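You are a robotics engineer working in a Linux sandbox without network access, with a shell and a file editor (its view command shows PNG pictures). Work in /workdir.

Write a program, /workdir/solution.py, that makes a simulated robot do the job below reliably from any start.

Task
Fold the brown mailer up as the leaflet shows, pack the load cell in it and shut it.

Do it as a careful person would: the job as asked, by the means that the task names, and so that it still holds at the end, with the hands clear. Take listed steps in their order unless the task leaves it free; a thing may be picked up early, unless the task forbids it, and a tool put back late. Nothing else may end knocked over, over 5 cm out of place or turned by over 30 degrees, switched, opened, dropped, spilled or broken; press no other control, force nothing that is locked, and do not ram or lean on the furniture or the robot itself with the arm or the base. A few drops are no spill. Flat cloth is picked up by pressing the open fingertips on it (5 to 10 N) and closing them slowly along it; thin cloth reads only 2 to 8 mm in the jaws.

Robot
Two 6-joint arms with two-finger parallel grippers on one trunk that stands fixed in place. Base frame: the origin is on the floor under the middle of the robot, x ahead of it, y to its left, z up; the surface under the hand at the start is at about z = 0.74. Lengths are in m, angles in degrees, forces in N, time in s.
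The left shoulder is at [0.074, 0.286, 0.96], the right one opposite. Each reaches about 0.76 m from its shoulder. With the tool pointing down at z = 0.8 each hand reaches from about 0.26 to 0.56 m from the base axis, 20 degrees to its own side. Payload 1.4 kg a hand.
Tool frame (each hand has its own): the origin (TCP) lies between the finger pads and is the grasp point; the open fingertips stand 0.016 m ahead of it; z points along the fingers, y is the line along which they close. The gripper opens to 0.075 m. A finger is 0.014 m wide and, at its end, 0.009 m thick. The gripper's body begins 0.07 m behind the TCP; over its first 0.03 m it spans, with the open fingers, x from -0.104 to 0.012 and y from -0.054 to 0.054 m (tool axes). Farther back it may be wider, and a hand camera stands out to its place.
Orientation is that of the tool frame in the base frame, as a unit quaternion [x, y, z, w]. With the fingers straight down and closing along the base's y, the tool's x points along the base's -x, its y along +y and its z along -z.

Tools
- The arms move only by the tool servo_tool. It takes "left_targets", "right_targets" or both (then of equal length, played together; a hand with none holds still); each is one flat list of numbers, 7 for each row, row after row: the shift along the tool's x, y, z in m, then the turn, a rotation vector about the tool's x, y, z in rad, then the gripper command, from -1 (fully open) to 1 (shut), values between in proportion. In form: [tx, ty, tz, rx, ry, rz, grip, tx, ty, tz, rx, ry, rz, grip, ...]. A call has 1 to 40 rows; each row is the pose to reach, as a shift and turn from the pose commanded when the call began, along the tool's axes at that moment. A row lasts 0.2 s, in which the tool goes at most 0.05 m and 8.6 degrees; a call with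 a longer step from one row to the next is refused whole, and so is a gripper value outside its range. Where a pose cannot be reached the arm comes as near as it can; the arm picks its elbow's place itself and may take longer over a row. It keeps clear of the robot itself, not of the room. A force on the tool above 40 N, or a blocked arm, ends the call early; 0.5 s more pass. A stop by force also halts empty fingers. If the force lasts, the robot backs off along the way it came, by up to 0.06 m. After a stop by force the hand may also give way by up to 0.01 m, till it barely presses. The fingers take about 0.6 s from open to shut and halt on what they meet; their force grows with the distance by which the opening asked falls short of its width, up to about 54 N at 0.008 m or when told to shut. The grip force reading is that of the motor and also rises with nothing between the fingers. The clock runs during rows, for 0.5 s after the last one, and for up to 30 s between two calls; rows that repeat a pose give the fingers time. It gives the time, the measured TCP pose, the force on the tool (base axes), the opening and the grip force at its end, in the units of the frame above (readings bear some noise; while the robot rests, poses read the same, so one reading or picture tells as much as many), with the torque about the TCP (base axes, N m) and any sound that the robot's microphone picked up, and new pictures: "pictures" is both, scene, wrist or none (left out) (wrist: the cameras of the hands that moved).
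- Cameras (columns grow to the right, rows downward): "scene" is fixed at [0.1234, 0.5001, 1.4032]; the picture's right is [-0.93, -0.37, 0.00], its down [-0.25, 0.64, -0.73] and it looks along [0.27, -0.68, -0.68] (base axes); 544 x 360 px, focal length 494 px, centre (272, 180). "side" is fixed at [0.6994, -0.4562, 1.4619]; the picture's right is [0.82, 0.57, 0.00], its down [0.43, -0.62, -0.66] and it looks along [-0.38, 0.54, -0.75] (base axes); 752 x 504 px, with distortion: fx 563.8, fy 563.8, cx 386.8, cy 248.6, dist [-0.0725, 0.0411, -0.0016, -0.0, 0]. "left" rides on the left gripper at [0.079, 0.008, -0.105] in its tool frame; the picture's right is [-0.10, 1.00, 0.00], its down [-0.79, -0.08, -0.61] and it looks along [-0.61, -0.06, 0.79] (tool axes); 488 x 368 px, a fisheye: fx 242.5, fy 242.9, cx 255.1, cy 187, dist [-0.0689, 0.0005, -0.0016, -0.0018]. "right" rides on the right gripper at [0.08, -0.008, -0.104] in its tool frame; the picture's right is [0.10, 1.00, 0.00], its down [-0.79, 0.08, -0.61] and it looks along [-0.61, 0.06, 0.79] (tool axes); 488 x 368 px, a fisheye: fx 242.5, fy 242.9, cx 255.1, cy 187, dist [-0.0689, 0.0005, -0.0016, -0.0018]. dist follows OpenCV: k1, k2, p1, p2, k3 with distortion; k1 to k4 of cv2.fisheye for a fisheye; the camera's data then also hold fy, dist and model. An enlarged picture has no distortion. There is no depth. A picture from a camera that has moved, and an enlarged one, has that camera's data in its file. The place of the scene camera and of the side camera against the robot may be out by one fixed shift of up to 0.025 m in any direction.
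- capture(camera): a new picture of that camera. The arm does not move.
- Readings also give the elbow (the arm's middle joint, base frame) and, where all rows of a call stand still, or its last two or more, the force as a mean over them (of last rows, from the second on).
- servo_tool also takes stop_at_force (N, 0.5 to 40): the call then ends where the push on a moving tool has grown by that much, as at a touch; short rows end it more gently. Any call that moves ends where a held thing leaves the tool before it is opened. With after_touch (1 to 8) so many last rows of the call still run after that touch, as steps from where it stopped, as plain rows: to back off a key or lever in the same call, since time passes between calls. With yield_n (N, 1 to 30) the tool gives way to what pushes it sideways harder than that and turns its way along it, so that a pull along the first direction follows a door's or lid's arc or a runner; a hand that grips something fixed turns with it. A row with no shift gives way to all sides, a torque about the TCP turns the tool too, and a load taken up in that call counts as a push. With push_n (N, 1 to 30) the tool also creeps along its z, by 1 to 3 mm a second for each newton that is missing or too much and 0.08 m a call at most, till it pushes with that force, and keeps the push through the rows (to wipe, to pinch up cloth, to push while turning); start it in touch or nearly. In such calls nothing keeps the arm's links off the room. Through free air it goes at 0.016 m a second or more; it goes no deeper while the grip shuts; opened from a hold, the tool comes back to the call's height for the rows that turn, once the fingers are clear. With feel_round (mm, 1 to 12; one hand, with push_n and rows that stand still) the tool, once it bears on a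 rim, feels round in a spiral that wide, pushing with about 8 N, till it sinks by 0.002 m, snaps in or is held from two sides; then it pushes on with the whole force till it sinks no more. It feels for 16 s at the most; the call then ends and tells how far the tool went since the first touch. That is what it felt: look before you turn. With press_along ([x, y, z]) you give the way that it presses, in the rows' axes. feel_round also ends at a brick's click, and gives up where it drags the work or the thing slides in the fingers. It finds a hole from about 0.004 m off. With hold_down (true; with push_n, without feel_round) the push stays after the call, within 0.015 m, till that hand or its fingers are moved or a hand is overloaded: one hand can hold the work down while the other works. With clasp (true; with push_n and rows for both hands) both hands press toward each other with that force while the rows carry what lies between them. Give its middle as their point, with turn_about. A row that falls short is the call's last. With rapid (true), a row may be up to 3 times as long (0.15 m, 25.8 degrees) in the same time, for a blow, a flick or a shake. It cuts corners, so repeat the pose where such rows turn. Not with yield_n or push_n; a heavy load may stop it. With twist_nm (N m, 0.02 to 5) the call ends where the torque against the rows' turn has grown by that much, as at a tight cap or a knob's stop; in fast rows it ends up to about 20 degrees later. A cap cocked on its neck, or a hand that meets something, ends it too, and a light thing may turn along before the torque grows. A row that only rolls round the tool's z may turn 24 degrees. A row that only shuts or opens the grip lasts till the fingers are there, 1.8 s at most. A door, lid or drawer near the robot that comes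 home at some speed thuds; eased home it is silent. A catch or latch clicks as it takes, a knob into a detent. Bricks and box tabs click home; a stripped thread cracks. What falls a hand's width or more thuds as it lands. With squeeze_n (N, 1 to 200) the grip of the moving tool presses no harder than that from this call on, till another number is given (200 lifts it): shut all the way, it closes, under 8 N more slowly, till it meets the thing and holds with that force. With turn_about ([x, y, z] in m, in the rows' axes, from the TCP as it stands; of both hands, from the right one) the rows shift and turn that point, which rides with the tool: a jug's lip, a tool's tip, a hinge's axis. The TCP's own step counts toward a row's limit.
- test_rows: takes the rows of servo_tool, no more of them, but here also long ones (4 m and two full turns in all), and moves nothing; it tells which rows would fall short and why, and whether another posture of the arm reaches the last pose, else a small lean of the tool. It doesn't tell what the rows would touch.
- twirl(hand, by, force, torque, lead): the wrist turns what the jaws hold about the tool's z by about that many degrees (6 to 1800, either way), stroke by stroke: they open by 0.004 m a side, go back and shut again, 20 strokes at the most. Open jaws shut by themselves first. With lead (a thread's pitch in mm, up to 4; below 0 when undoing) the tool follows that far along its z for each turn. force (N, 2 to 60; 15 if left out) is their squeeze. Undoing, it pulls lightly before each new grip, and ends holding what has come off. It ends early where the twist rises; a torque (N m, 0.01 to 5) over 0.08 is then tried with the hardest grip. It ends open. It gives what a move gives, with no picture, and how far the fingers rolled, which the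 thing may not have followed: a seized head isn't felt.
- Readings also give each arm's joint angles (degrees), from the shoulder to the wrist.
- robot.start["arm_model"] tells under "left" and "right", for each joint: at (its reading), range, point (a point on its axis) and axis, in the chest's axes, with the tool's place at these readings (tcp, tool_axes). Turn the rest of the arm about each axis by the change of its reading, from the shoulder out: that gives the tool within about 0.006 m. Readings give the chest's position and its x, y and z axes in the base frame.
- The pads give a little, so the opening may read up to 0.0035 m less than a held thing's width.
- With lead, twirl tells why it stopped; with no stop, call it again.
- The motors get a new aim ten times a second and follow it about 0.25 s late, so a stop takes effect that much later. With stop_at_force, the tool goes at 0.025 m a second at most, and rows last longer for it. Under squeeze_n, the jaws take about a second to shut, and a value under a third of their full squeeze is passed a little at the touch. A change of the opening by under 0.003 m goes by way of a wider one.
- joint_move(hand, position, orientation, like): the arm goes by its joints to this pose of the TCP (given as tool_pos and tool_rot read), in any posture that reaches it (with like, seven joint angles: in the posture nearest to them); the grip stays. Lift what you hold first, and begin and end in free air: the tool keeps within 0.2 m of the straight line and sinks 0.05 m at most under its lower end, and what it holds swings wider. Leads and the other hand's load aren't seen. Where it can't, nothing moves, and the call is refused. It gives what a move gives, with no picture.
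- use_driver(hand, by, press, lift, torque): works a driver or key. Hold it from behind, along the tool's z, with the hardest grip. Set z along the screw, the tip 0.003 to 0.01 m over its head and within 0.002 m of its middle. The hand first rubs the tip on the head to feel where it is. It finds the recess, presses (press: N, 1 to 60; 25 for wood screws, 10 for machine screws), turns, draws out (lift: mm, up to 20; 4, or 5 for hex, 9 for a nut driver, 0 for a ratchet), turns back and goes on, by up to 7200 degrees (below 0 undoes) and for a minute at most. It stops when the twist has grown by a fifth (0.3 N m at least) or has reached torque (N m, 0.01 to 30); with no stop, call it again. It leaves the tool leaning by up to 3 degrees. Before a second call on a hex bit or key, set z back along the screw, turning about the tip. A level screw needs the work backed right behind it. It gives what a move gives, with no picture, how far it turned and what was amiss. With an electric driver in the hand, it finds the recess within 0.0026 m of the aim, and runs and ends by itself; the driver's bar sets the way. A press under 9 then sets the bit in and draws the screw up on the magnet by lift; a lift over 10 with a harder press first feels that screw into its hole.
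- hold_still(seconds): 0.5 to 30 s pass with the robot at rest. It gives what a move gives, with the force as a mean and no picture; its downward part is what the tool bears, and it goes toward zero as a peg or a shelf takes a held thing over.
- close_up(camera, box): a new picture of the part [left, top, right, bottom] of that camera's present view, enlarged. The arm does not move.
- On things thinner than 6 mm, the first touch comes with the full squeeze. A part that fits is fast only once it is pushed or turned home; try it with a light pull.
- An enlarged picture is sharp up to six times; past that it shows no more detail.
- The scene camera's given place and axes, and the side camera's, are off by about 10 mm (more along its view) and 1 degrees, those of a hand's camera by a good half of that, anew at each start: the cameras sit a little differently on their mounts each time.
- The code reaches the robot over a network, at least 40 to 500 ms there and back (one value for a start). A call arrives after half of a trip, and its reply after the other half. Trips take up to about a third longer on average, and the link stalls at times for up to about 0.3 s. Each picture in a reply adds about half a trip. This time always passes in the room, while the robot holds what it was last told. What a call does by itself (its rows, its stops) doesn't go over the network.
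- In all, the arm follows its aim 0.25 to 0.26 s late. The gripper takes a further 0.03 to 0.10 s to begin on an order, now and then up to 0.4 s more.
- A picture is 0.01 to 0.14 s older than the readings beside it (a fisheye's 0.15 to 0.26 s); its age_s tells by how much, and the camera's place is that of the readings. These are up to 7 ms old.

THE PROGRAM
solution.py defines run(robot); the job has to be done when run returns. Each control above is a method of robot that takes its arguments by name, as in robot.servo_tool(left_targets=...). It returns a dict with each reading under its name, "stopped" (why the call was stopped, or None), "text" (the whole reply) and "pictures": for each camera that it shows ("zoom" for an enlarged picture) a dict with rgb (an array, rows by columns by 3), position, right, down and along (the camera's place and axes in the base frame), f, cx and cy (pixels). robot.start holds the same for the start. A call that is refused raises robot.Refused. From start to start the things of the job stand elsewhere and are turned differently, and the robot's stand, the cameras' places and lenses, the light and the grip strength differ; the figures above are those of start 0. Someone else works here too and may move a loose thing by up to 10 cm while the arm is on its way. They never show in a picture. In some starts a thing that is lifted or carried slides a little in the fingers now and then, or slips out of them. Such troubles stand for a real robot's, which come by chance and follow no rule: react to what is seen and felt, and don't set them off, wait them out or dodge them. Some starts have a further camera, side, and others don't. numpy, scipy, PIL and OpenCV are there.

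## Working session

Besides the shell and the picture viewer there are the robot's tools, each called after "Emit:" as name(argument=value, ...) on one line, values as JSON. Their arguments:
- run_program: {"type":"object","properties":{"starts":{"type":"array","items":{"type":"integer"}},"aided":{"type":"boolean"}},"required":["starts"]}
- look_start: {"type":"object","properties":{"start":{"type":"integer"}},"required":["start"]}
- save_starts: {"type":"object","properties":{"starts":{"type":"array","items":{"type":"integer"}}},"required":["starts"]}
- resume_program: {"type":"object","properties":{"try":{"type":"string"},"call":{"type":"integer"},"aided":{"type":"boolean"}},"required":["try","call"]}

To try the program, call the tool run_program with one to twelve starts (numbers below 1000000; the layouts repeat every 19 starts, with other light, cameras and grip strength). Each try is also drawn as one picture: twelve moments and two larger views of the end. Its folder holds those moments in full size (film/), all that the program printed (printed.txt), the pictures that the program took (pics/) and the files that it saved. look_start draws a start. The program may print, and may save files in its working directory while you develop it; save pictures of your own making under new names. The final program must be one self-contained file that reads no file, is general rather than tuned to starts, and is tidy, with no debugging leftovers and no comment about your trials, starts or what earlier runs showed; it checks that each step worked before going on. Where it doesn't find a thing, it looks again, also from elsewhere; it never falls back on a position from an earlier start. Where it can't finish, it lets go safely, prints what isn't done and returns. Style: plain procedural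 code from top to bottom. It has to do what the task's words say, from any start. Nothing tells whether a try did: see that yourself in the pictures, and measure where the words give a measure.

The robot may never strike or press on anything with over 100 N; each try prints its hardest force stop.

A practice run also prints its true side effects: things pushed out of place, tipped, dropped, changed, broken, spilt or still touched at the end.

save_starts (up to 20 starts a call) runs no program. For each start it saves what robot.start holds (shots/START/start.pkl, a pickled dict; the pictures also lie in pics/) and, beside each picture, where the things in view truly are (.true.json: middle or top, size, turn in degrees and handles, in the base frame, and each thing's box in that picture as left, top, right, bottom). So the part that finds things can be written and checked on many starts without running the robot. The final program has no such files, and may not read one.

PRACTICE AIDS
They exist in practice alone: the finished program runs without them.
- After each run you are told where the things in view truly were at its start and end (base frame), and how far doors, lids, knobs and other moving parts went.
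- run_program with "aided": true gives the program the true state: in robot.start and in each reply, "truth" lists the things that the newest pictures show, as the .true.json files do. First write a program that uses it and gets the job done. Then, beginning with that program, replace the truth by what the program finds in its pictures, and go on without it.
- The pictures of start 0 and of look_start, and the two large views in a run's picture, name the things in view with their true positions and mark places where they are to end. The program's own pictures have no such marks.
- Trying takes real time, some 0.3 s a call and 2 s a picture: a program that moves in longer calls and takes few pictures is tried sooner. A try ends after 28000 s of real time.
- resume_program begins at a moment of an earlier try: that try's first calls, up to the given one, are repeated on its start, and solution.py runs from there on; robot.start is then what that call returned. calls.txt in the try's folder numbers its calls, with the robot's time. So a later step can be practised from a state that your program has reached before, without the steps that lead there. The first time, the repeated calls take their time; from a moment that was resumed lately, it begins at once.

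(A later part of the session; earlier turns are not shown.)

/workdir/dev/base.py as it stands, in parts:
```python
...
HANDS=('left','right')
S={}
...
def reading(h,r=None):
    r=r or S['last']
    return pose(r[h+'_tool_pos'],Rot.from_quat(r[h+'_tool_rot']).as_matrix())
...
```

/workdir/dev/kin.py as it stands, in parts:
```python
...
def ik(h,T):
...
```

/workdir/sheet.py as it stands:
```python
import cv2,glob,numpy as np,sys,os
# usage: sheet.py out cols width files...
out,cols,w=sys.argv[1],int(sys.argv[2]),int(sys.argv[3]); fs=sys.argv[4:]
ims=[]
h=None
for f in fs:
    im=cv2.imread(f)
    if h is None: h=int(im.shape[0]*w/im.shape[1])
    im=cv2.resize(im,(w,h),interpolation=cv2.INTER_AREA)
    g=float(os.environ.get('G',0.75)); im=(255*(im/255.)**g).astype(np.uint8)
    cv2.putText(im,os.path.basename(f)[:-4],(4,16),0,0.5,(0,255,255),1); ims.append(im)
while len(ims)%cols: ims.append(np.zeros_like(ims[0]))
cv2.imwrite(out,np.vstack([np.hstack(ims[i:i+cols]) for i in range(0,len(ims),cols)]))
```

```bash
cd /workdir; for r in 055 062 ; do echo "### $r"; awk '/^def main/{p=1} p' runs/${r}_*/solution.py | cut -c1-330; cat runs/${r}_*/out.txt | cut -c1-200; done 2>/dev/null; for r in 023 025 030 031 032; do echo "## $r"; head -40 runs/${r}_*/out.txt | cut -c1-220; done
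```

```text
### 055
def main():
    S['only']='front back lid flap wingL wingR'.split();retruth();h='right'
    c=np.array(S['truth']['load cell']['centre']);c=apply(np.linalg.inv(S['M'])@gauge(),c)*1000;c[2]=23
    R=lean(-70,-70,35)
    do(h,cell_key(c+[0,0,110],R,75),cell_key(c+[0,0,50],R,75),hold=1);do(h,cell_key(c,R,75),step=.01,hold=1);see('at cell',h)
    do(h,cell_key(c,R,0),squeeze_n=30,hold=2);say(opening(h));do(h,cell_key(c+[0,0,80],R,0),step=.015,hold=2);see('lifted',h)
    R=lean(-90,-90,35);p=np.array([0,2,26.]);do(h,cell_key(c+[0,0,100],R,0),cell_key(p+[0,-8,90],R,0),hold=2);see('over',h)
    do(h,cell_key(p,R,0),step=.01,hold=2);see('down',h);do(h,cell_key(p,R,66),squeeze_n=200);do(h,cell_key(p+[0,-15,70],R,66),step=.015,hold=1);see('out',h,move=True)
    say(S['truth']['load cell']);do(h,key((190,0,170),lean(0,0,50)));mark('packed')
    A=lid_state();k=flat_hold('left',A,36);do('left',shift(k,(-90,0,50)),shift(k,(-70,0,10)),hold=1);do('left',k,step=.01,hold=1)
    do('left',flat_hold('left',A),squeeze_n=45,hold=1);do('left',flat_hold('left',A,0,3));see('holding %.1f'%opening(h),'left')
    kR=fold_wing('right',A);mark('wingR')
    do('left',flat_hold('left',A));do('left',k,squeeze_n=200);do('left',shift(k,(-85,0,10)),step=.015)
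    do('right',{**kR,'F':np.array([0,0,-3.])})
    fold_wing('left',A,14);off_wing('left',A);mark('wingL')
at cell t 388.8 r [211.9  85.4  12.6] F [-0.4  1.1 -1.5] | front=88.0 back=82.6 | [0.466, 0.091, 0.741] -87.0 0
59.4
lifted t 393.0 r [215.6  73.   70. ] F [ 0.5 -0.7  4.4] | front=88.0 back=82.6 | [0.466, 0.091, 0.741] -87.0 0
over t 396.4 r [ 3.9 -4.9 93.4] F [0.3 0.5 1.5] | front=87.9 back=82.6 | [0.466, 0.095, 0.741] -85.0 0
down t 399.6 r [-1.9  5.3 18. ] F [-0.3  1.9 -2.2] | front=87.9 back=82.6 | [0.467, 0.095, 0.741] -85.0 0
out t 403.1 r [ 2.7 -9.5 78.5] F [ 0.3 -0.1  1. ] | front=87.8 back=82.6 | [0.467, 0.095, 0.741] -85.0 0
{'name': 'load cell', 'centre': [0.459, 0.098, 0.761], 'size': [0.052, 0.06, 0.036], 'yaw': 0.0, 'tilt': 0, 'foot_top_z': [0.743, 0.779]}
== mark packed call 243 t 406.7
holding 0.1 t 415.8 l [-38.6  58.  101.1] F [ 0.2  0.3 -6.2] | front=87.7 back=81.2 lid=5.8 | [0.471, 0.096, 0.741] -87.0 0
90 t 421.8 r [66.9 46.6 79.9] F [-2.3  0.7 -0.2] | front=87.6 back=81.3 lid=5.8 wingR=82.6 | [0.468, 0.095, 0.741] -88.0 0
130 t 423.2 r [52.1 48.2 80.2] F [-3.   1.4 -0.5] | front=87.6 back=81.1 lid=5.9 wingR=122.7 | [0.469, 0.095, 0.741] -87.0 0
165 t 424.4 r [51.  46.2 79.5] F [-2.7  0.8 -0.7] | front=87.6 back=80.9 lid=6.0 wingR=136.1 | [0.47, 0.095, 0.741] -87.0 0
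clamped 3.7 t 425.8 r [50.7 50.6 79.1] F [-3.1  1.3 -0.4] | front=87.6 back=81.0 lid=5.7 wingR=172.0 | [0.469, 0.096, 0.741] -87.0 0
== mark wingR call 258 t 425.8
90 t 436.4 l [-74.4  69.1 101.3] F [ 4.9 -0.6 -5.3] | front=86.8 back=81.0 lid=2.4 wingL=29.0 wingR=172.0 | [0.459, 0.093, 0.741] -81.0 0
130 t 437.8 l [-62.6  77.2 104.6] F [ 5.9 -0.9 -5.7] | front=86.7 back=80.8 lid=2.2 wingL=15.3 wingR=172.0 | [0.461, 0.092, 0.741] -83.0 0
165 t 439.0 l [-61.2  73.6 104.2] F [ 6.3 -0.8 -6.7] | front=86.6 back=80.8 lid=2.1 wingL=14.1 wingR=172.0 | [0.464, 0.093, 0.741] -85.0 0
off t 442.3 l [-98.5  45.2 102. ] F [ 0.3 -0.4 -3.1] | front=86.5 back=80.6 wingL=15.0 wingR=172.0 | [0.446, 0.088, 0.741] -74.0 0
== mark wingL call 274 t 444.0
== mark end call 274 t 444.0
### 062
def main():
    S['only']='front back lid flap wingL wingR'.split();retruth();h='left'
    A={**lid_state(),'back':90}
    V=lambda l,b,t,r,**k:vee({**A,'lid':l,'flap':b},t,r,**k)
    for a in ((60,107,15,22),(70,103,15,20)):
        do(h,V(*a,f=3.5),step=.008,turn=4,hold=1);see('%d %.1f'%(a[0],opening(h)),h)
    P=lambda l,*a:lid_press({**A,'lid':l,'flap':90},*a)
    do(h,P(72,5,50,3.5),P(72,0,60,3.5),step=.008,turn=4,hold=1,squeeze_n=200);see('open',h)
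    for l,f in ((82,4),(90,5),(90,10)):
        do(h,P(l,0,60,f),step=.008,hold=1);see('%d'%l,h)
    mark('down')
    k=P(90,0,60,0);do(h,k,shift(k,(0,0,15)),shift(k,(-30,0,50)),step=.008,hold=1);see('off',h)
    note(ROBOT.hold_still(seconds=10));see('later',h);mark('off')
    park(h);park('right');snap('scene',.12);snap('side',.12)
60 32.3 t 500.5 l [ -1.8 -31.6  70.6] F [-0.3 -1.4 -1.5] | front=79.2 back=88.1 lid=70.7 wingL=91.4 wingR=103.3 flap=90.0 | [0.463, 0.096, 0.741] -87.0 0
70 37.6 t 502.4 l [ -0.8 -30.9  66.3] F [ 0.6  0.1 -5. ] | front=78.9 back=88.1 lid=72.0 wingL=91.4 wingR=103.3 flap=91.1 | [0.462, 0.096, 0.741] -87.0 0
open t 504.4 l [ -0.9 -42.   69.6] F [-0.  -2.1 -1.5] | front=78.7 back=88.2 lid=71.5 wingL=91.4 wingR=103.3 flap=89.8 | [0.458, 0.096, 0.741] -86.0 0
82 t 505.8 l [ -0.8 -43.9  63.1] F [ 0.4 -1.5 -3.7] | front=78.6 back=88.2 lid=79.1 wingL=91.4 wingR=103.3 flap=90.2 | [0.458, 0.096, 0.741] -86.0 0
90 t 507.2 l [ -0.8 -45.6  53.2] F [ 0.1 -1.5 -3.7] | front=78.6 back=88.2 lid=91.0 wingL=91.4 wingR=103.3 flap=86.1 | [0.458, 0.096, 0.741] -86.0 0
90 t 509.0 l [ -3.3 -48.6  49. ] F [-0.  -2.4 -7.2] | front=78.6 back=88.2 lid=95.0 wingL=91.4 wingR=103.3 flap=83.7 | [0.458, 0.096, 0.741] -86.0 0
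== mark down call 343 t 509.0
off t 513.0 l [-29.2 -49.8 101.6] F [-0.2 -0.1  1.7] | front=78.6 back=88.2 lid=94.9 wingL=91.3 wingR=103.3 flap=83.6 | [0.458, 0.096, 0.741] -86.0 0
later t 523.8 l [-29.2 -49.6 102. ] F [-0.2 -0.2  1.6] | front=78.6 back=88.2 lid=94.9 wingL=91.3 wingR=103.3 flap=83.6 | [0.458, 0.096, 0.741] -86.0 0
== mark off call 347 t 523.8
== mark end call 351 t 531.2
## 023
squeeze l t 79.2 at [ 22.3 -41.6   2. ] F [ -1.1   0.7 -21.8] |  | [0.367, 0.096, 0.741] -64.0 0
   open 50.6 grip 0.9 seen out [ 22.9 -92.    1.3] in [ 22.8 -37.7   3.4]
lift l t 81.9 at [ 25.  -46.7   6.3] F [ -0.7  -0.4 -17.8] | fw=42 | [0.367, 0.096, 0.741] -64.0 0
   open 40.2 grip 6.8 seen out [ 23.8 -80.2  31.7] in [ 23.9 -45.6   4.7]
up l t 85.5 at [ 21.7 -45.2  70.9] F [0.1 0.  0.8] | fw=17 | [0.366, 0.096, 0.741] -64.0 0
   open 52.3 grip 0.0 seen out [ 23.  -97.8  71.2] in [ 22.9 -41.8  70.9]
== mark s1 call 34 t 85.5
== mark end call 34 t 85.5
## 025
rolled l t 93.1 at [ 24.8 -20.2   4.6] F [ -1.1   0.1 -15.9] | fw=73 | [0.365, 0.099, 0.741] -65.0 0
48.83553555359271 49.9
up l t 96.9 at [ 21.6 -59.6  71.4] F [-0.   0.   0.7] | fw=36 | [0.371, 0.103, 0.741] -64.0 0
== mark s2 call 41 t 96.9
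(90, 0) l t 107.7 at [ 20.9 -47.   21.7] F [-0.2 -0.  -5.2] | fw=89 | [0.372, 0.102, 0.741] -65.0 0
   off l t 110.2 at [ 21.7 -53.3  22.9] F [ 0.   0.1 -0.2] | fw=44 | [0.377, 0.105, 0.742] -65.0 0
(90, 0) l t 117.5 at [ 20.7 -45.8  22.5] F [-0.2 -0.1 -5.6] | fw=89 | [0.376, 0.105, 0.741] -65.0 0
   off l t 119.8 at [ 21.5 -53.   22.1] F [ 0.1 -0.1  0.2] | fw=47 | [0.379, 0.107, 0.742] -65.0 0
(90, 8) l t 135.9 at [ 21.9 -44.5  23.9] F [-0.2 -0.3 -6.1] | fw=88 | [0.379, 0.107, 0.741] -65.0 0
   off l t 138.4 at [ 21.9 -52.8  22.7] F [ 0.   0.  -0.1] | fw=51 | [0.38, 0.108, 0.742] -65.0 0
(100, 0) l t 146.7 at [ 20.9 -42.1  22.8] F [-0.1 -0.2 -5.7] | fw=99 | [0.379, 0.108, 0.742] -65.0 0
   off l t 148.9 at [ 20.4 -49.3  21.7] F [ 0.2 -0.3  1. ] | fw=54 | [0.382, 0.108, 0.742] -65.0 0
(110, 0) l t 157.7 at [ 22.  -37.   23.3] F [-0.2 -0.4 -6.2] | fw=108 | [0.381, 0.108, 0.741] -65.0 0
   off l t 160.0 at [ 19.9 -46.9  21.1] F [0.3 0.  1.3] | fw=58 | [0.384, 0.111, 0.742] -65.0 0
(115, 0) l t 168.7 at [ 22.8 -35.   23.2] F [-0.3 -0.5 -6.4] | fw=114 | [0.384, 0.111, 0.741] -65.0 0
   off l t 171.1 at [ 20.6 -44.5  22.3] F [0.3 0.2 0.7] | fw=63 | [0.387, 0.114, 0.742] -64.0 0
== mark front call 74 t 171.1
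(120, 0) l t 179.9 at [ 21.8 -33.6  21.6] F [ 0.  -0.3 -6.3] | fw=119 | [0.386, 0.113, 0.741] -65.0 0
   off l t 182.4 at [ 19.9 -42.9  21.7] F [0.3 0.2 1.1] | fw=67 | [0.39, 0.116, 0.742] -64.0 0
(125, 0) l t 191.1 at [ 22.  -32.7  19.8] F [-0.1 -0.2 -5.8] | fw=124 | [0.388, 0.114, 0.741] -64.0 0
   off l t 193.4 at [ 20.7 -41.6  21.7] F [0.1 0.4 1. ] | fw=71 | [0.393, 0.118, 0.742] -63.0 0
 l t 214.0 at [ 20.6 -41.7  22. ] F [0.1 0.4 0.9] | fw=71 | [0.393, 0.118, 0.742] -63.0 0
== mark end call 86 t 214.0
## 030
tilt t 115.8 r [ 19.8 -73.1   7.4] F [-0.   0.7 -2.2] | front=32 | [0.397, 0.093, 0.76] 1.0 24
under t 117.4 l [ -0.5 193.6  12.8] F [ 0.3 -0.4 -0.1] | front=32 | [0.397, 0.093, 0.76] 1.0 24
let go t 120.8 | front=35 | [0.397, 0.091, 0.747] -1.0 7
hold t 126.7 r [ -2.2 -22.8  -0.9] F [ -0.5   0.6 -18. ] | front=36 back=6 lid=5 | [0.396, 0.088, 0.741] -1.0 0
== mark backhold call 61 t 126.7
{'front': 45, 'back': 38, 'lid': 26} t 129.9 l [  0.2 136.5 118. ] F [ 0.2 -0.4 -0. ] | front=36 | [0.396, 0.088, 0.741] -1.0 0
{'front': 45, 'back': 90, 'lid': 10} t 133.1 l [ 1.2 51.9 37. ] F [ 0.  -1.2 -0.8] | front=36 | [0.396, 0.088, 0.741] -1.0 0
{'front': 45, 'back': 128, 'lid': -13} t 135.2 l [-1.6 20.6 28. ] F [-0.2 -0.9 -1.1] | front=36 | [0.396, 0.088, 0.741] -1.0 0
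back done t 150.3 | front=36 | [0.396, 0.089, 0.742] -1.0 0
== mark back call 71 t 150.3
== mark end call 71 t 150.3
## 031
{'back': 52} t 129.4 l [ -0.8 144.6  98.9] F [ 0.8 -3.8 -0.9] | front=36 back=34 lid=15 flap=2 | [0.396, 0.089, 0.741] -1.0 0
{'back': 90} t 132.4 l [ 1.5 46.1 49.3] F [ 0.4 -1.9 -4.1] | front=36 back=10 lid=124 | [0.396, 0.089, 0.741] -1.0 0
{'front': 45, 'back': 128, 'lid': -13} t 134.1 l [ 0.6 30.1 42.1] F [ 1.2 -9.6 -8.6] | front=36 back=23 lid=137 wingL=-3 wingR=-3 flap=-7 | [0.396, 0.089, 0.741] -1.0 0
back done t 149.2 | front=36 back=11 lid=84 | [0.396, 0.088, 0.741] -1.0 0
== mark back call 67 t 149.2
== mark end call 67 t 149.2
## 032
[  0.  178.1  62.5] t 128.6 l [ -1.4 181.7  55.4] F [ 0.2 -0.5  1.3] | front=36 back=13 lid=10 flap=3 | [0.396, 0.089, 0.741] -1.0 0
[  0.  127.2 118.8] t 130.7 l [ -0.8 133.  113.4] F [ 0.5 -2.1  0.2] | front=36 back=40 lid=12 flap=3 | [0.396, 0.089, 0.741] -1.0 0
[  0.   56.3 140.5] t 132.8 l [ -0.7  58.6 140.8] F [ 0.6 -1.6 -0.7] | front=36 back=74 lid=10 flap=2 | [0.396, 0.089, 0.741] -1.0 0
[  0.   -7.3 127. ] t 134.7 l [ -0.6  -7.2 130.9] F [ 0.3 -0.8 -1.1] | front=36 back=102 lid=9 | [0.396, 0.089, 0.741] -1.0 0
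[  0.   91.2 129.7] t 137.1 l [ -0.2  90.6 131. ] F [ 0.1 -0.  -0.2] | front=36 back=65 lid=3 | [0.396, 0.089, 0.741] -1.0 0
[ 0.  84.9 80.2] t 139.0 l [ 2.  85.3 85.4] F [ 0.  -1.3 -1.4] | front=36 back=58 | [0.396, 0.089, 0.741] -1.0 0
[ 0.  68.7 34. ] t 140.9 l [ 1.5 69.6 36.3] F [ 0.2 -1.2 -0.9] | front=36 back=51 | [0.396, 0.089, 0.741] -1.0 0
[ 0.  38.1 43. ] t 142.6 l [-2.4 34.  46.9] F [ 0.5 -2.5 -1.3] | front=36 back=92 | [0.396, 0.089, 0.741] -1.0 0
[ 0.  19.2 35.4] t 144.1 l [-3.3 11.9 39.9] F [ 0.4 -1.2 -2.9] | front=36 back=122 | [0.396, 0.089, 0.741] -1.0 0
back done t 159.6 | front=36 back=70 | [0.396, 0.089, 0.741] -1.0 0
== mark back call 73 t 159.6
== mark end call 73 t 159.6
```

```bash
cd /workdir; python3 sheet.py pics/a.png 4 400 shots/{3,9,12,17}/pics/000_scene.png shots/{3,9,12,17}/pics/000_left.png shots/{3,9,12,17}/pics/000_right.png; cat dev/a17.py
```

```text
exec(open('/workdir/dev/lib.py').read())
import json,glob
ims=[]
for s in range(19):
    st=pickle.load(open(f'/workdir/shots/{s}/start.pkl','rb'));T={}
    for f in glob.glob(f'/workdir/shots/{s}/**/*.true.json',recursive=True):
        d=json.load(open(f));d=d if isinstance(d,list) else d.get('things',d)
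        for t in d: T[t['name']]=t
    t=T['brown mailer'];M=flat(*t['centre'][:2],t['yaw']);line=f'{s:2d}'
    for c in ('left','right','scene'):
        p=st['pictures'][c];im=cv2.GaussianBlur(p['rgb'].astype(np.float32),(0,0),1.5);C=np.linalg.inv(cam_pose(p))
        f=np.dstack([np.log((im[...,0]+2)/(im[...,1]+2)),np.log((im[...,2]+2)/(im[...,1]+2)),im[...,1]/100])
        def med(X):
            q=project(p,apply(C,X));H,W=im.shape[:2];ok=(q[:,0]>20)&(q[:,0]<W-20)&(q[:,1]>5)&(q[:,1]<H-5);v=f[q[ok,1].astype(int),q[ok,0].astype(int)];return v[v[:,2]>.7]
        g=np.mgrid[-60:61:6,-60:150:6].reshape(2,-1).T/1000;a=med(apply(M,np.c_[g,0*g[:,0]]));a=a[a[:,0]>np.percentile(a[:,0],40)] if len(a)>9 else a
        g=np.mgrid[300:600:10,-200:200:10].reshape(2,-1).T/1000;b=med(np.c_[g,0*g[:,0]+.74]);b=b[b[:,0]<np.percentile(b[:,0],40)]
        F=lambda v:'%5.2f %5.2f %3.0f'%tuple(np.median(v,0)*[1,1,100]) if len(v)>5 else ' '*15
        line+=f' |{c[0]} card {F(a)} mat {F(b)}'+(f' grip {F(f[300:325,200:310].reshape(-1,3))}' if c!='scene' else '')
    print(line)
    if s in(1,3,5,9,12,14,17,18): ims.append(st['pictures']['left' if s%2 else 'right']['rgb'][...,::-1])
cv2.imwrite('/workdir/pics/a.png',np.vstack([np.hstack(ims[:4]),np.hstack(ims[4:])]))
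```

View /workdir/pics/a.png

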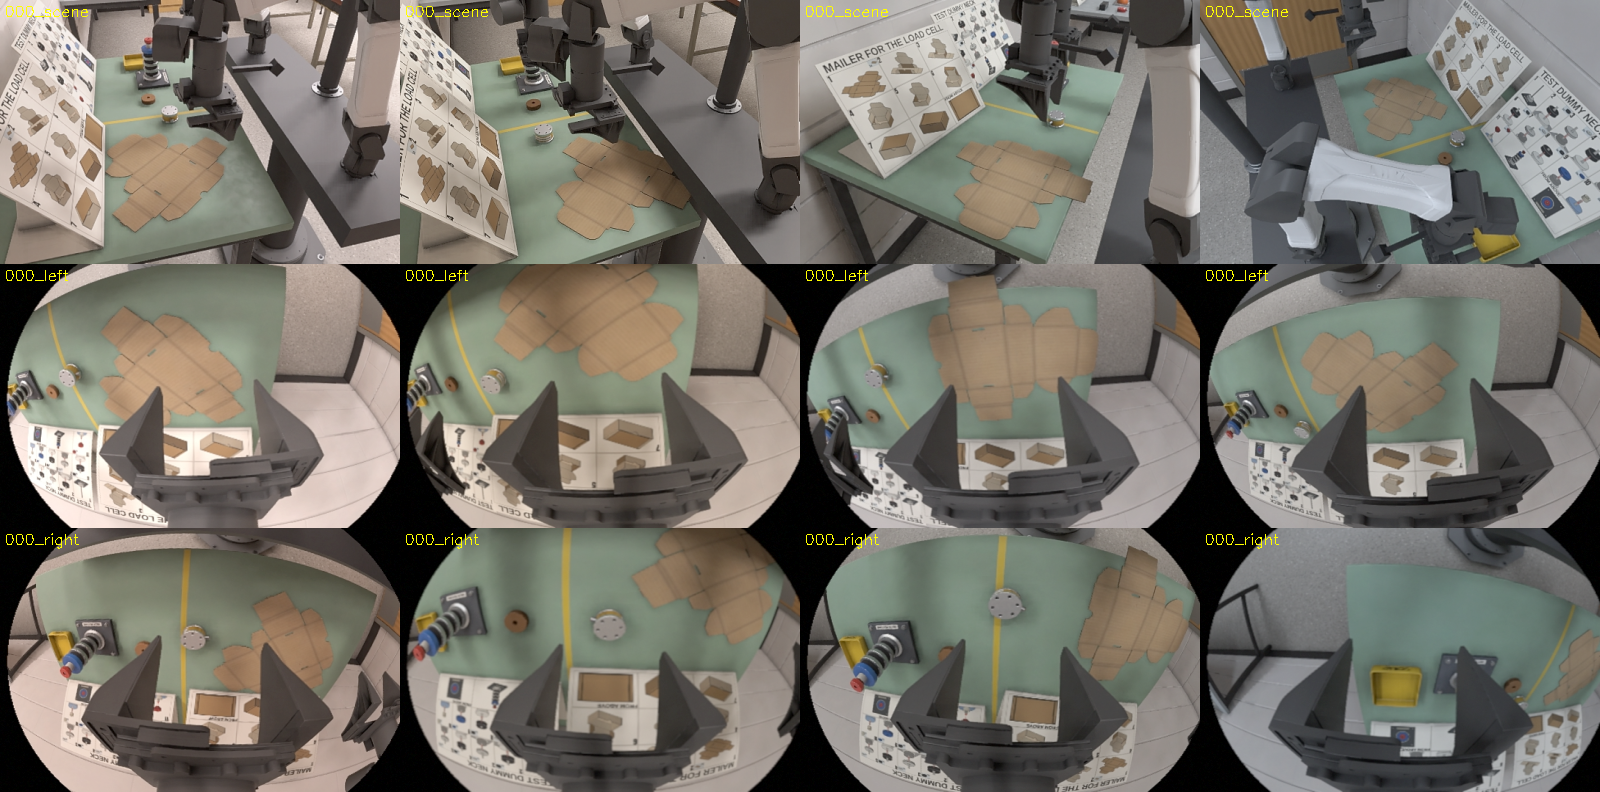

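```bash
cd /workdir; cat runs/026*/out.txt | cut -c1-200; ls runs/049*/pics | tr '\n' ' '; echo; ls runs/054*/pics | tr '\n' ' '; echo; ls runs/061*/pics | tr '\n' ' '; ls -la --time-style=full-iso runs | tail -18 | awk '{print $7,$9}'; grep -h STOP runs/04[5-9]*/out.txt runs/05*/out.txt | sort | uniq -c
```

```text
('crush', 135, np.float64(21.305529424777255)) l t 95.5 at [ 24.5 -36.2  17.7] F [ -1.7   1.7 -19.7] | fw=61 row=1 | [0.376, 0.105, 0.741] -64.0 0
13.358006711007238 30.3 23.5
   up l t 100.7 at [ 20.2 -60.4  75.7] F [0.2 0.1 1.7] | fw=23 low=1 row=1 | [0.384, 0.111, 0.742] -62.0 1
== mark c1 call 41 t 100.7
('crush', 150, np.float64(22.96233090661933)) l t 110.8 at [ 28.2  -9.6 -32.7] F [-0.1  1.9 -5.9] | fw=23 | [0.402, 0.113, 0.742] -60.0 0
10.304015702811078 10.0 0.0
   up l t 115.9 at [ 21.9 -60.3  75.6] F [-0.   0.2  1.8] | fw=23 | [0.404, 0.115, 0.742] -60.0 0
== mark c150_0 call 48 t 115.9
('crush', 160, np.float64(22.99343143940643)) l t 127.2 at [ 22.5 -25.1   2.3] F [ -1.1   0.9 -17.1] | fw=117 | [0.404, 0.114, 0.741] -60.0 0
7.368755896605158 8.3 0.5
   up l t 132.4 at [ 20.9 -58.   75.5] F [0.1 0.  1.6] | fw=61 lbe=1 low=1 row=1 | [0.41, 0.119, 0.742] -58.0 0
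== mark c160_0 call 55 t 132.4
('crush', 160, np.float64(43.38348231265786)) l t 143.1 at [24.2 -5.6  3.2] F [ -1.3   0.8 -17.3] | fw=136 lbe=1 lfe=-5 rfe=-5 row=1 | [0.413, 0.121, 0.741] -59.0 0
17.23120992424843 17.5 1.5
   up l t 173.8 at [ 20.8 -38.2  75.1] F [0.  0.1 1.8] | fw=80 lbe=1 lfe=-1 low=1 rfe=-1 row=1 | [0.418, 0.125, 0.742] -58.0 0
== mark c160_25 call 63 t 173.8
('crush', 170, 50) l t 184.4 at [23.1 -8.3  4.4] F [ -1.6   1.6 -18.2] | fw=135 lbe=1 lfe=-2 rfe=-2 row=1 | [0.421, 0.126, 0.741] -59.0 0
16.17630617857843 17.3 7.3
   up l t 189.5 at [ 20.1 -31.3  75.6] F [0.3 0.  1.4] | fw=80 lbe=1 lfe=-1 low=1 rfe=-1 row=1 | [0.428, 0.132, 0.742] -57.0 0
== mark c170_0 call 70 t 189.5
('crush', 176, 50) l t 200.3 at [ 22.5 -16.    3.9] F [ -1.9   2.4 -18.3] | fw=128 lbe=1 lfe=-1 low=1 rfe=-1 row=1 | [0.429, 0.133, 0.741] -57.0 0
9.093816611649338 17.0 11.4
   up l t 205.9 at [ 30.1 -44.1 128.6] F [ -0.2   3.9 -20.6] | fw=80 lbe=1 lfe=-1 rfe=-1 | [0.443, 0.138, 0.742] -56.0 0
== mark c176_0 call 77 t 205.9
 l t 236.6 at [ 30.6 -43.3 129.5] F [ -0.2   3.8 -20.8] | fw=80 lbe=1 lfe=-1 rfe=-1 | [0.443, 0.138, 0.742] -56.0 0
== mark end call 79 t 236.6
114_right.json 114_right.png 117_left.json 117_left.png 120_left.json 120_left.png 123_left.json 123_left.png 125_left.json 125_left.png 130_left.json 130_left.png 135_left.json 135_left.png 139_right.json 139_right.png 141_right.json 141_right.png 145_right.json 145_right.png 147_right.json 147_right.png 150_right.json 150_right.png 157_right.json 157_right.png 159_right.json 159_right.png 163_right.json 163_right.png 169_right.json 169_right.png 172_left.json 172_left.png 177_left.json 177_left.png 180_left.json 180_left.png 182_left.json 182_left.png 186_left.json 186_left.png 190_right.json 190_right.png 194_right.json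 194_right.png 196_right.json 196_right.png 198_right.json 198_right.png 200_right.json 200_right.png 202_right.json 202_right.png 
228_left.json 228_left.png 237_left.json 237_left.png 242_left.json 242_left.png 244_left.json 244_left.png 248_right.json 248_right.png 250_right.json 250_right.png 254_right.json 254_right.png 257_right.json 257_right.png 259_right.json 259_right.png 268_left.json 268_left.png 272_zoom.json 272_zoom.png 273_zoom.json 273_zoom.png 
338_left.json 338_left.png 340_left.json 340_left.png 342_left.json 342_left.png 344_left.json 344_left.png 346_left.json 346_left.png 348_left.json 348_left.png 350_left.json 350_left.png 352_left.json 352_left.png 355_left.json 355_left.png 359_left.json 359_left.png 361_left.json 361_left.png 363_left.json 363_left.png 365_left.json 365_left.png 367_left.json 367_left.png 369_left.json 369_left.png 373_right.json 373_right.png 375_left.json 375_left.png 377_left.json 377_left.png 379_left.json 379_left.png 381_left.json 381_left.png 383_left.json 383_left.png 385_left.json 385_left.png 386_zoom.json 386_zoom.png 388_zoom.json 388_zoom.png 10:25:18.638540845 046_start10
10:33:02.366556827 047_start10
10:39:11.422569547 048_start10
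10:45:57.634583547 049_start10
10:51:35.078595176 050_start10
10:54:29.226601178 051_start10
10:56:50.414606044 052_start10
10:59:54.326612383 053_start10
11:03:42.634620251 054_start10
11:12:59.546639445 055_start10
11:18:35.578651026 056_start10
11:26:20.018667032 057_start10
11:28:41.102671895 058_start10
11:31:09.926677024 059_start10
11:32:56.198680687 060_start10
11:35:56.654686906 061_start10
11:39:25.546694105 062_start10
11:42:38.834700767 063_start10
      1 STOP stopped in row 4 (left hand): the held thing left the tool; the commanded pose is now the measured one
      1 STOP stopped in row 4 (right hand): the held thing left the tool; the commanded pose is now the measured one
```

```bash
cd /workdir; G=0.8 python3 sheet.py pics/a.png 3 560 $(ls runs/049*/pics/*{left,right}.png | sort | awk 'NR%3==1' | head -6) $(ls runs/054*/pics/*{left,right}.png | sort | awk 'NR%5==1' | head -3)
```

```text
(no output)
```

View /workdir/pics/a.png

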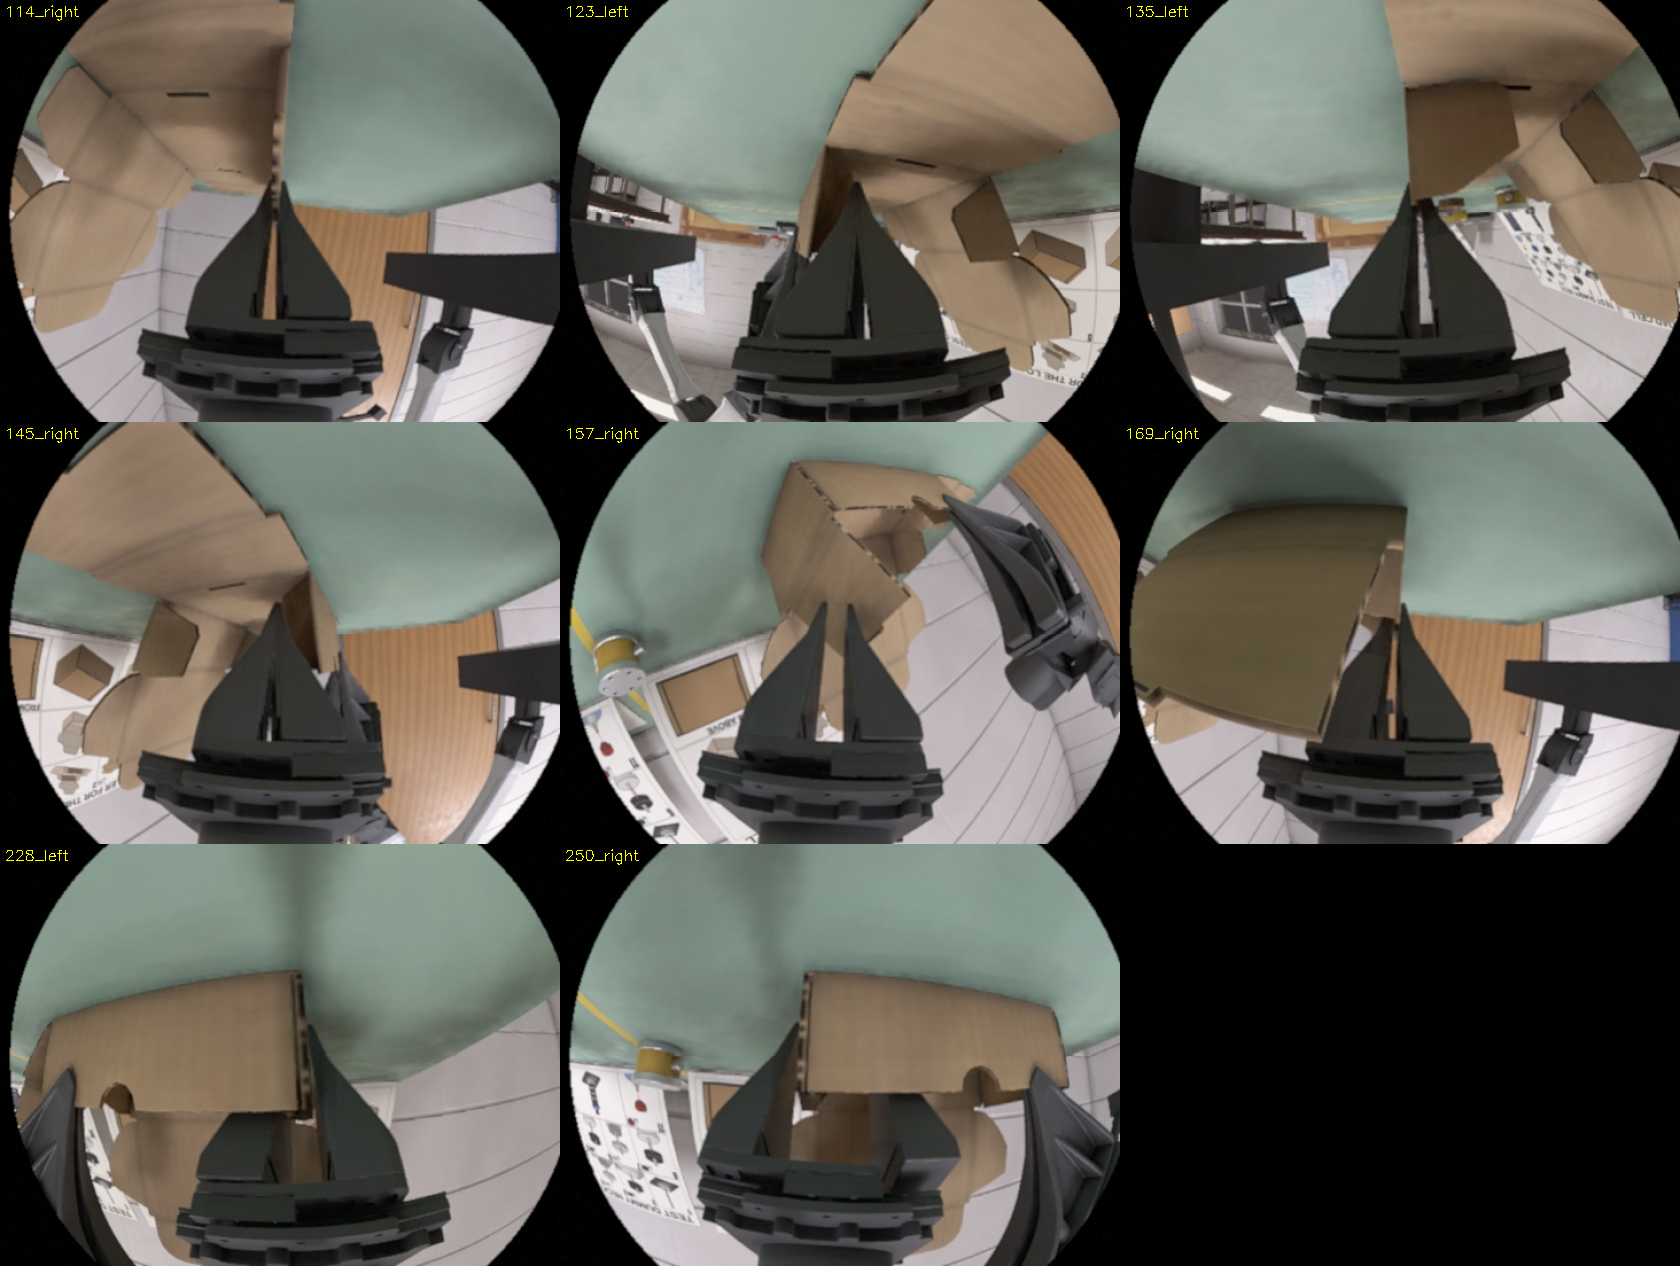

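```bash
cd /workdir; grep -l STOP runs/0[3-6]*/out.txt; cat > dev/a18.py <<'E'
exec(open('/workdir/dev/lib.py').read())
import glob
for run in (54,49,50):
    d=glob.glob(f'/workdir/runs/{run:03d}_*')[0];L=pickle.load(open(d+'/log.pkl','rb'));S.update(pickle.load(open(d+'/marks.pkl','rb'))['end'])
    i=[k for k,l in enumerate(L) if l[1].get('stopped')]
    if not i: continue
    print(run,S['dq']);i=i[0]
    for n,r,c,b in L[i-3:i+4]+L[-6:]:
        if 'left_tool_pos' not in r: continue
        print(n,'S' if r.get('stopped') else ' ',*[f"{ik(h,reading(h,r))[0]-ik(h,c[h])[0]} {reading(h,r)[:3,3]*1000}" for h in HANDS])
E
python3 dev/a18.py
```

```text
runs/035_start10/out.txt
runs/036_start10/out.txt
runs/040_start10/out.txt
runs/049_start10/out.txt
runs/053_start10/out.txt
49 {'left': array([ 1.8, -0.9,  1.1, -3. ,  0.6, -2.1]), 'right': array([-0.4, -0.1,  0.8,  0.8,  3.4,  1.6])}
147   [-0.1 -0.6  0.3 -0.5 -1.  -0.3] [440.4 158.1 761.6] [ 0.1 -1.3 -0.4 -1.8 -0.9 -0.9] [411.6  52.6 798.2]
149 S [0. 0. 0. 0. 0. 0.] [442.1 168.9 761.6] [0. 0. 0. 0. 0. 0.] [412.5  52.4 799.2]
150   [ 0.1 -0.1 -0.1  0.1 -0.5 -0.1] [444.3 168.3 761.8] [-0.  -1.3 -0.5 -1.7 -0.7 -0.7] [412.8  51.5 798.3]
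151   [-0.  -0.2 -0.1  0.3 -0.4 -0. ] [444.  169.5 761.9] [ 0.2 -1.3 -0.5 -1.7 -0.6 -0.6] [411.7  52.6 798.2]
162   [-0.  -0.2 -0.1  0.4 -0.3  0. ] [444.  169.9 761.8] [-0.4  0.7 -0.6 -0.6  0.7 -0.1] [485.1  48.8 902.1]
164   [-0.  -0.2  0.   0.2 -0.3 -0.1] [444.  169.9 761.8] [-0.3  0.6 -0.7 -0.2  0.5 -0.4] [456.6  47.8 902.4]
166   [ 0.  -0.2  0.   0.1 -0.6 -0.5] [443.7 168.9 761.8] [-0.7  0.9 -1.1 -1.2  1.5 -0.7] [449.4  45.6 901.2]
```

```bash
cd /workdir; sed -i 's/(54,49,50)/(53,40)/' dev/a18.py; python3 dev/a18.py; python3 - <<'E'
import pickle,glob
L=pickle.load(open(glob.glob('/workdir/runs/053*')[0]+'/log.pkl','rb'))
print([l[1]['text'] for l in L if l[1].get('stopped')][0][:1500])
E
```

```text
53 {'left': array([ 1.8, -0.9,  1.1, -3. ,  0.6, -2.1]), 'right': array([-0.4, -0.1,  0.8,  0.8,  3.4,  1.6])}
197   [-0.6 -0.8  0.7 -3.5 -0.7 -1. ] [441.3 169.7 757.3] [ 0.1 -0.5  0.1 -0.4 -1.3 -0.1] [445.8  43.3 770.8]
199 S [0. 0. 0. 0. 0. 0.] [442.5 170.8 757.9] [0. 0. 0. 0. 0. 0.] [447.7  33.4 769.7]
200   [-0.2 -0.8 -0.1 -1.8 -0.1  0. ] [440.5 168.5 758.2] [-0.2 -0.3  0.3 -0.2 -0.8 -0. ] [452.1  30.2 770.8]
201   [-0.2 -0.8 -0.1 -1.7 -0.  -0. ] [440.5 168.7 758.2] [-0.3 -0.2  0.2  0.2 -0.9  0.1] [452.1  29.2 770.3]
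199 S [0. 0. 0. 0. 0. 0.] [442.5 170.8 757.9] [0. 0. 0. 0. 0. 0.] [447.7  33.4 769.7]
200   [-0.2 -0.8 -0.1 -1.8 -0.1  0. ] [440.5 168.5 758.2] [-0.2 -0.3  0.3 -0.2 -0.8 -0. ] [452.1  30.2 770.8]
201   [-0.2 -0.8 -0.1 -1.7 -0.  -0. ] [440.5 168.7 758.2] [-0.3 -0.2  0.2  0.2 -0.9  0.1] [452.1  29.2 770.3]
203   [-0.2 -0.8 -0.1 -1.7  0.   0. ] [440.4 168.7 758.1] [-0.2 -1.6 -1.  -2.8  0.5 -0. ] [450.2  29.5 769.1]
204   [-0.7 -0.8 -0.1 -1.8 -0.8 -0.2] [441.2 169.9 758. ] [-1.5 -4.4  4.3 -8.3 -4.4 -3.4] [448.4  32.3 770.3]
40 {'left': array([ 1.8, -0.9,  1.1, -3. ,  0.6, -2.1]), 'right': array([-0.4, -0.1,  0.8,  0.8,  3.4,  1.6])}
156   [ 0.  -1.  -0.4 -1.2 -1.4 -0.5] [403.6 161.7 781.9] [-1.7 -4.9  6.2 -5.9 -1.8 -3.9] [446.4  45.2 772. ]
158 S [ 0.  -0.9 -0.6 -0.9 -1.7 -0.8] [403.6 161.2 782.2] [0. 0. 0. 0. 0. 0.] [445.3  42.8 764.8]
159   [ 0.  -1.  -0.4 -1.2 -1.6 -0.7] [403.7 161.3 782.3] [-0.3 -0.5  0.  -1.9  0.7 -0.1] [443.1  44.8 764.8]
161   [-0.  -1.  -0.4 -1.2 -1.6 -0.7] [403.7 161.5 782.3] [ 0.   0.6  0.5 -0.3  0.1 -0.2] [443.8  49.1 769.5]
158 S [ 0.  -0.9 -0.6 -0.9 -1.7 -0.8] [403.6 161.2 782.2] [0. 0. 0. 0. 0. 0.] [445.3  42.8 764.8]
159   [ 0.  -1.  -0.4 -1.2 -1.6 -0.7] [403.7 161.3 782.3] [-0.3 -0.5  0.  -1.9  0.7 -0.1] [443.1  44.8 764.8]
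161   [-0.  -1.  -0.4 -1.2 -1.6 -0.7] [403.7 161.5 782.3] [ 0.   0.6  0.5 -0.3  0.1 -0.2] [443.8  49.1 769.5]
clock: 345.3
left_tool_pos: [0.4425, 0.1708, 0.7579]
left_tool_rot: [-0.054, 0.951, 0.011, 0.303]
left_wrist_force: [0.4, -0.2, -0.7]
left_ft_torque: [0.02, 0.0, -0.01]
left_opening: 0.0091
left_grip_force: 26.1
left_joint angles: [22.6, 31.9, 0.0, 125.2, -9.1, 105.7, 24.6]
left_elbow: [0.2076, 0.2379, 1.1834]
right_tool_pos: [0.4477, 0.0334, 0.7697]
right_tool_rot: [-0.05, 0.949, 0.047, 0.307]
right_wrist_force: [-3.0, -4.7, 1.2]
right_ft_torque: [0.08, -0.01, 0.13]
right_opening: 0.0164
right_grip_force: 0.1
right_joint angles: [44.0, 46.7, 0.0, 93.1, 8.5, 108.4, 32.8]
right_elbow: [0.2143, -0.1523, 1.1432]
right joints allow a turn about the tool's z of: [80.0, -10.0]
chest position: [0.0001, 0.0, 0.9601]
chest axes: [[1.0, 0.0, 0.0], [0.0, 1.0, 0.0], [0.0, 0.0, 1.0]]
stopped in row 4 (right hand): the held thing left the tool; the commanded pose is now the measured one
```

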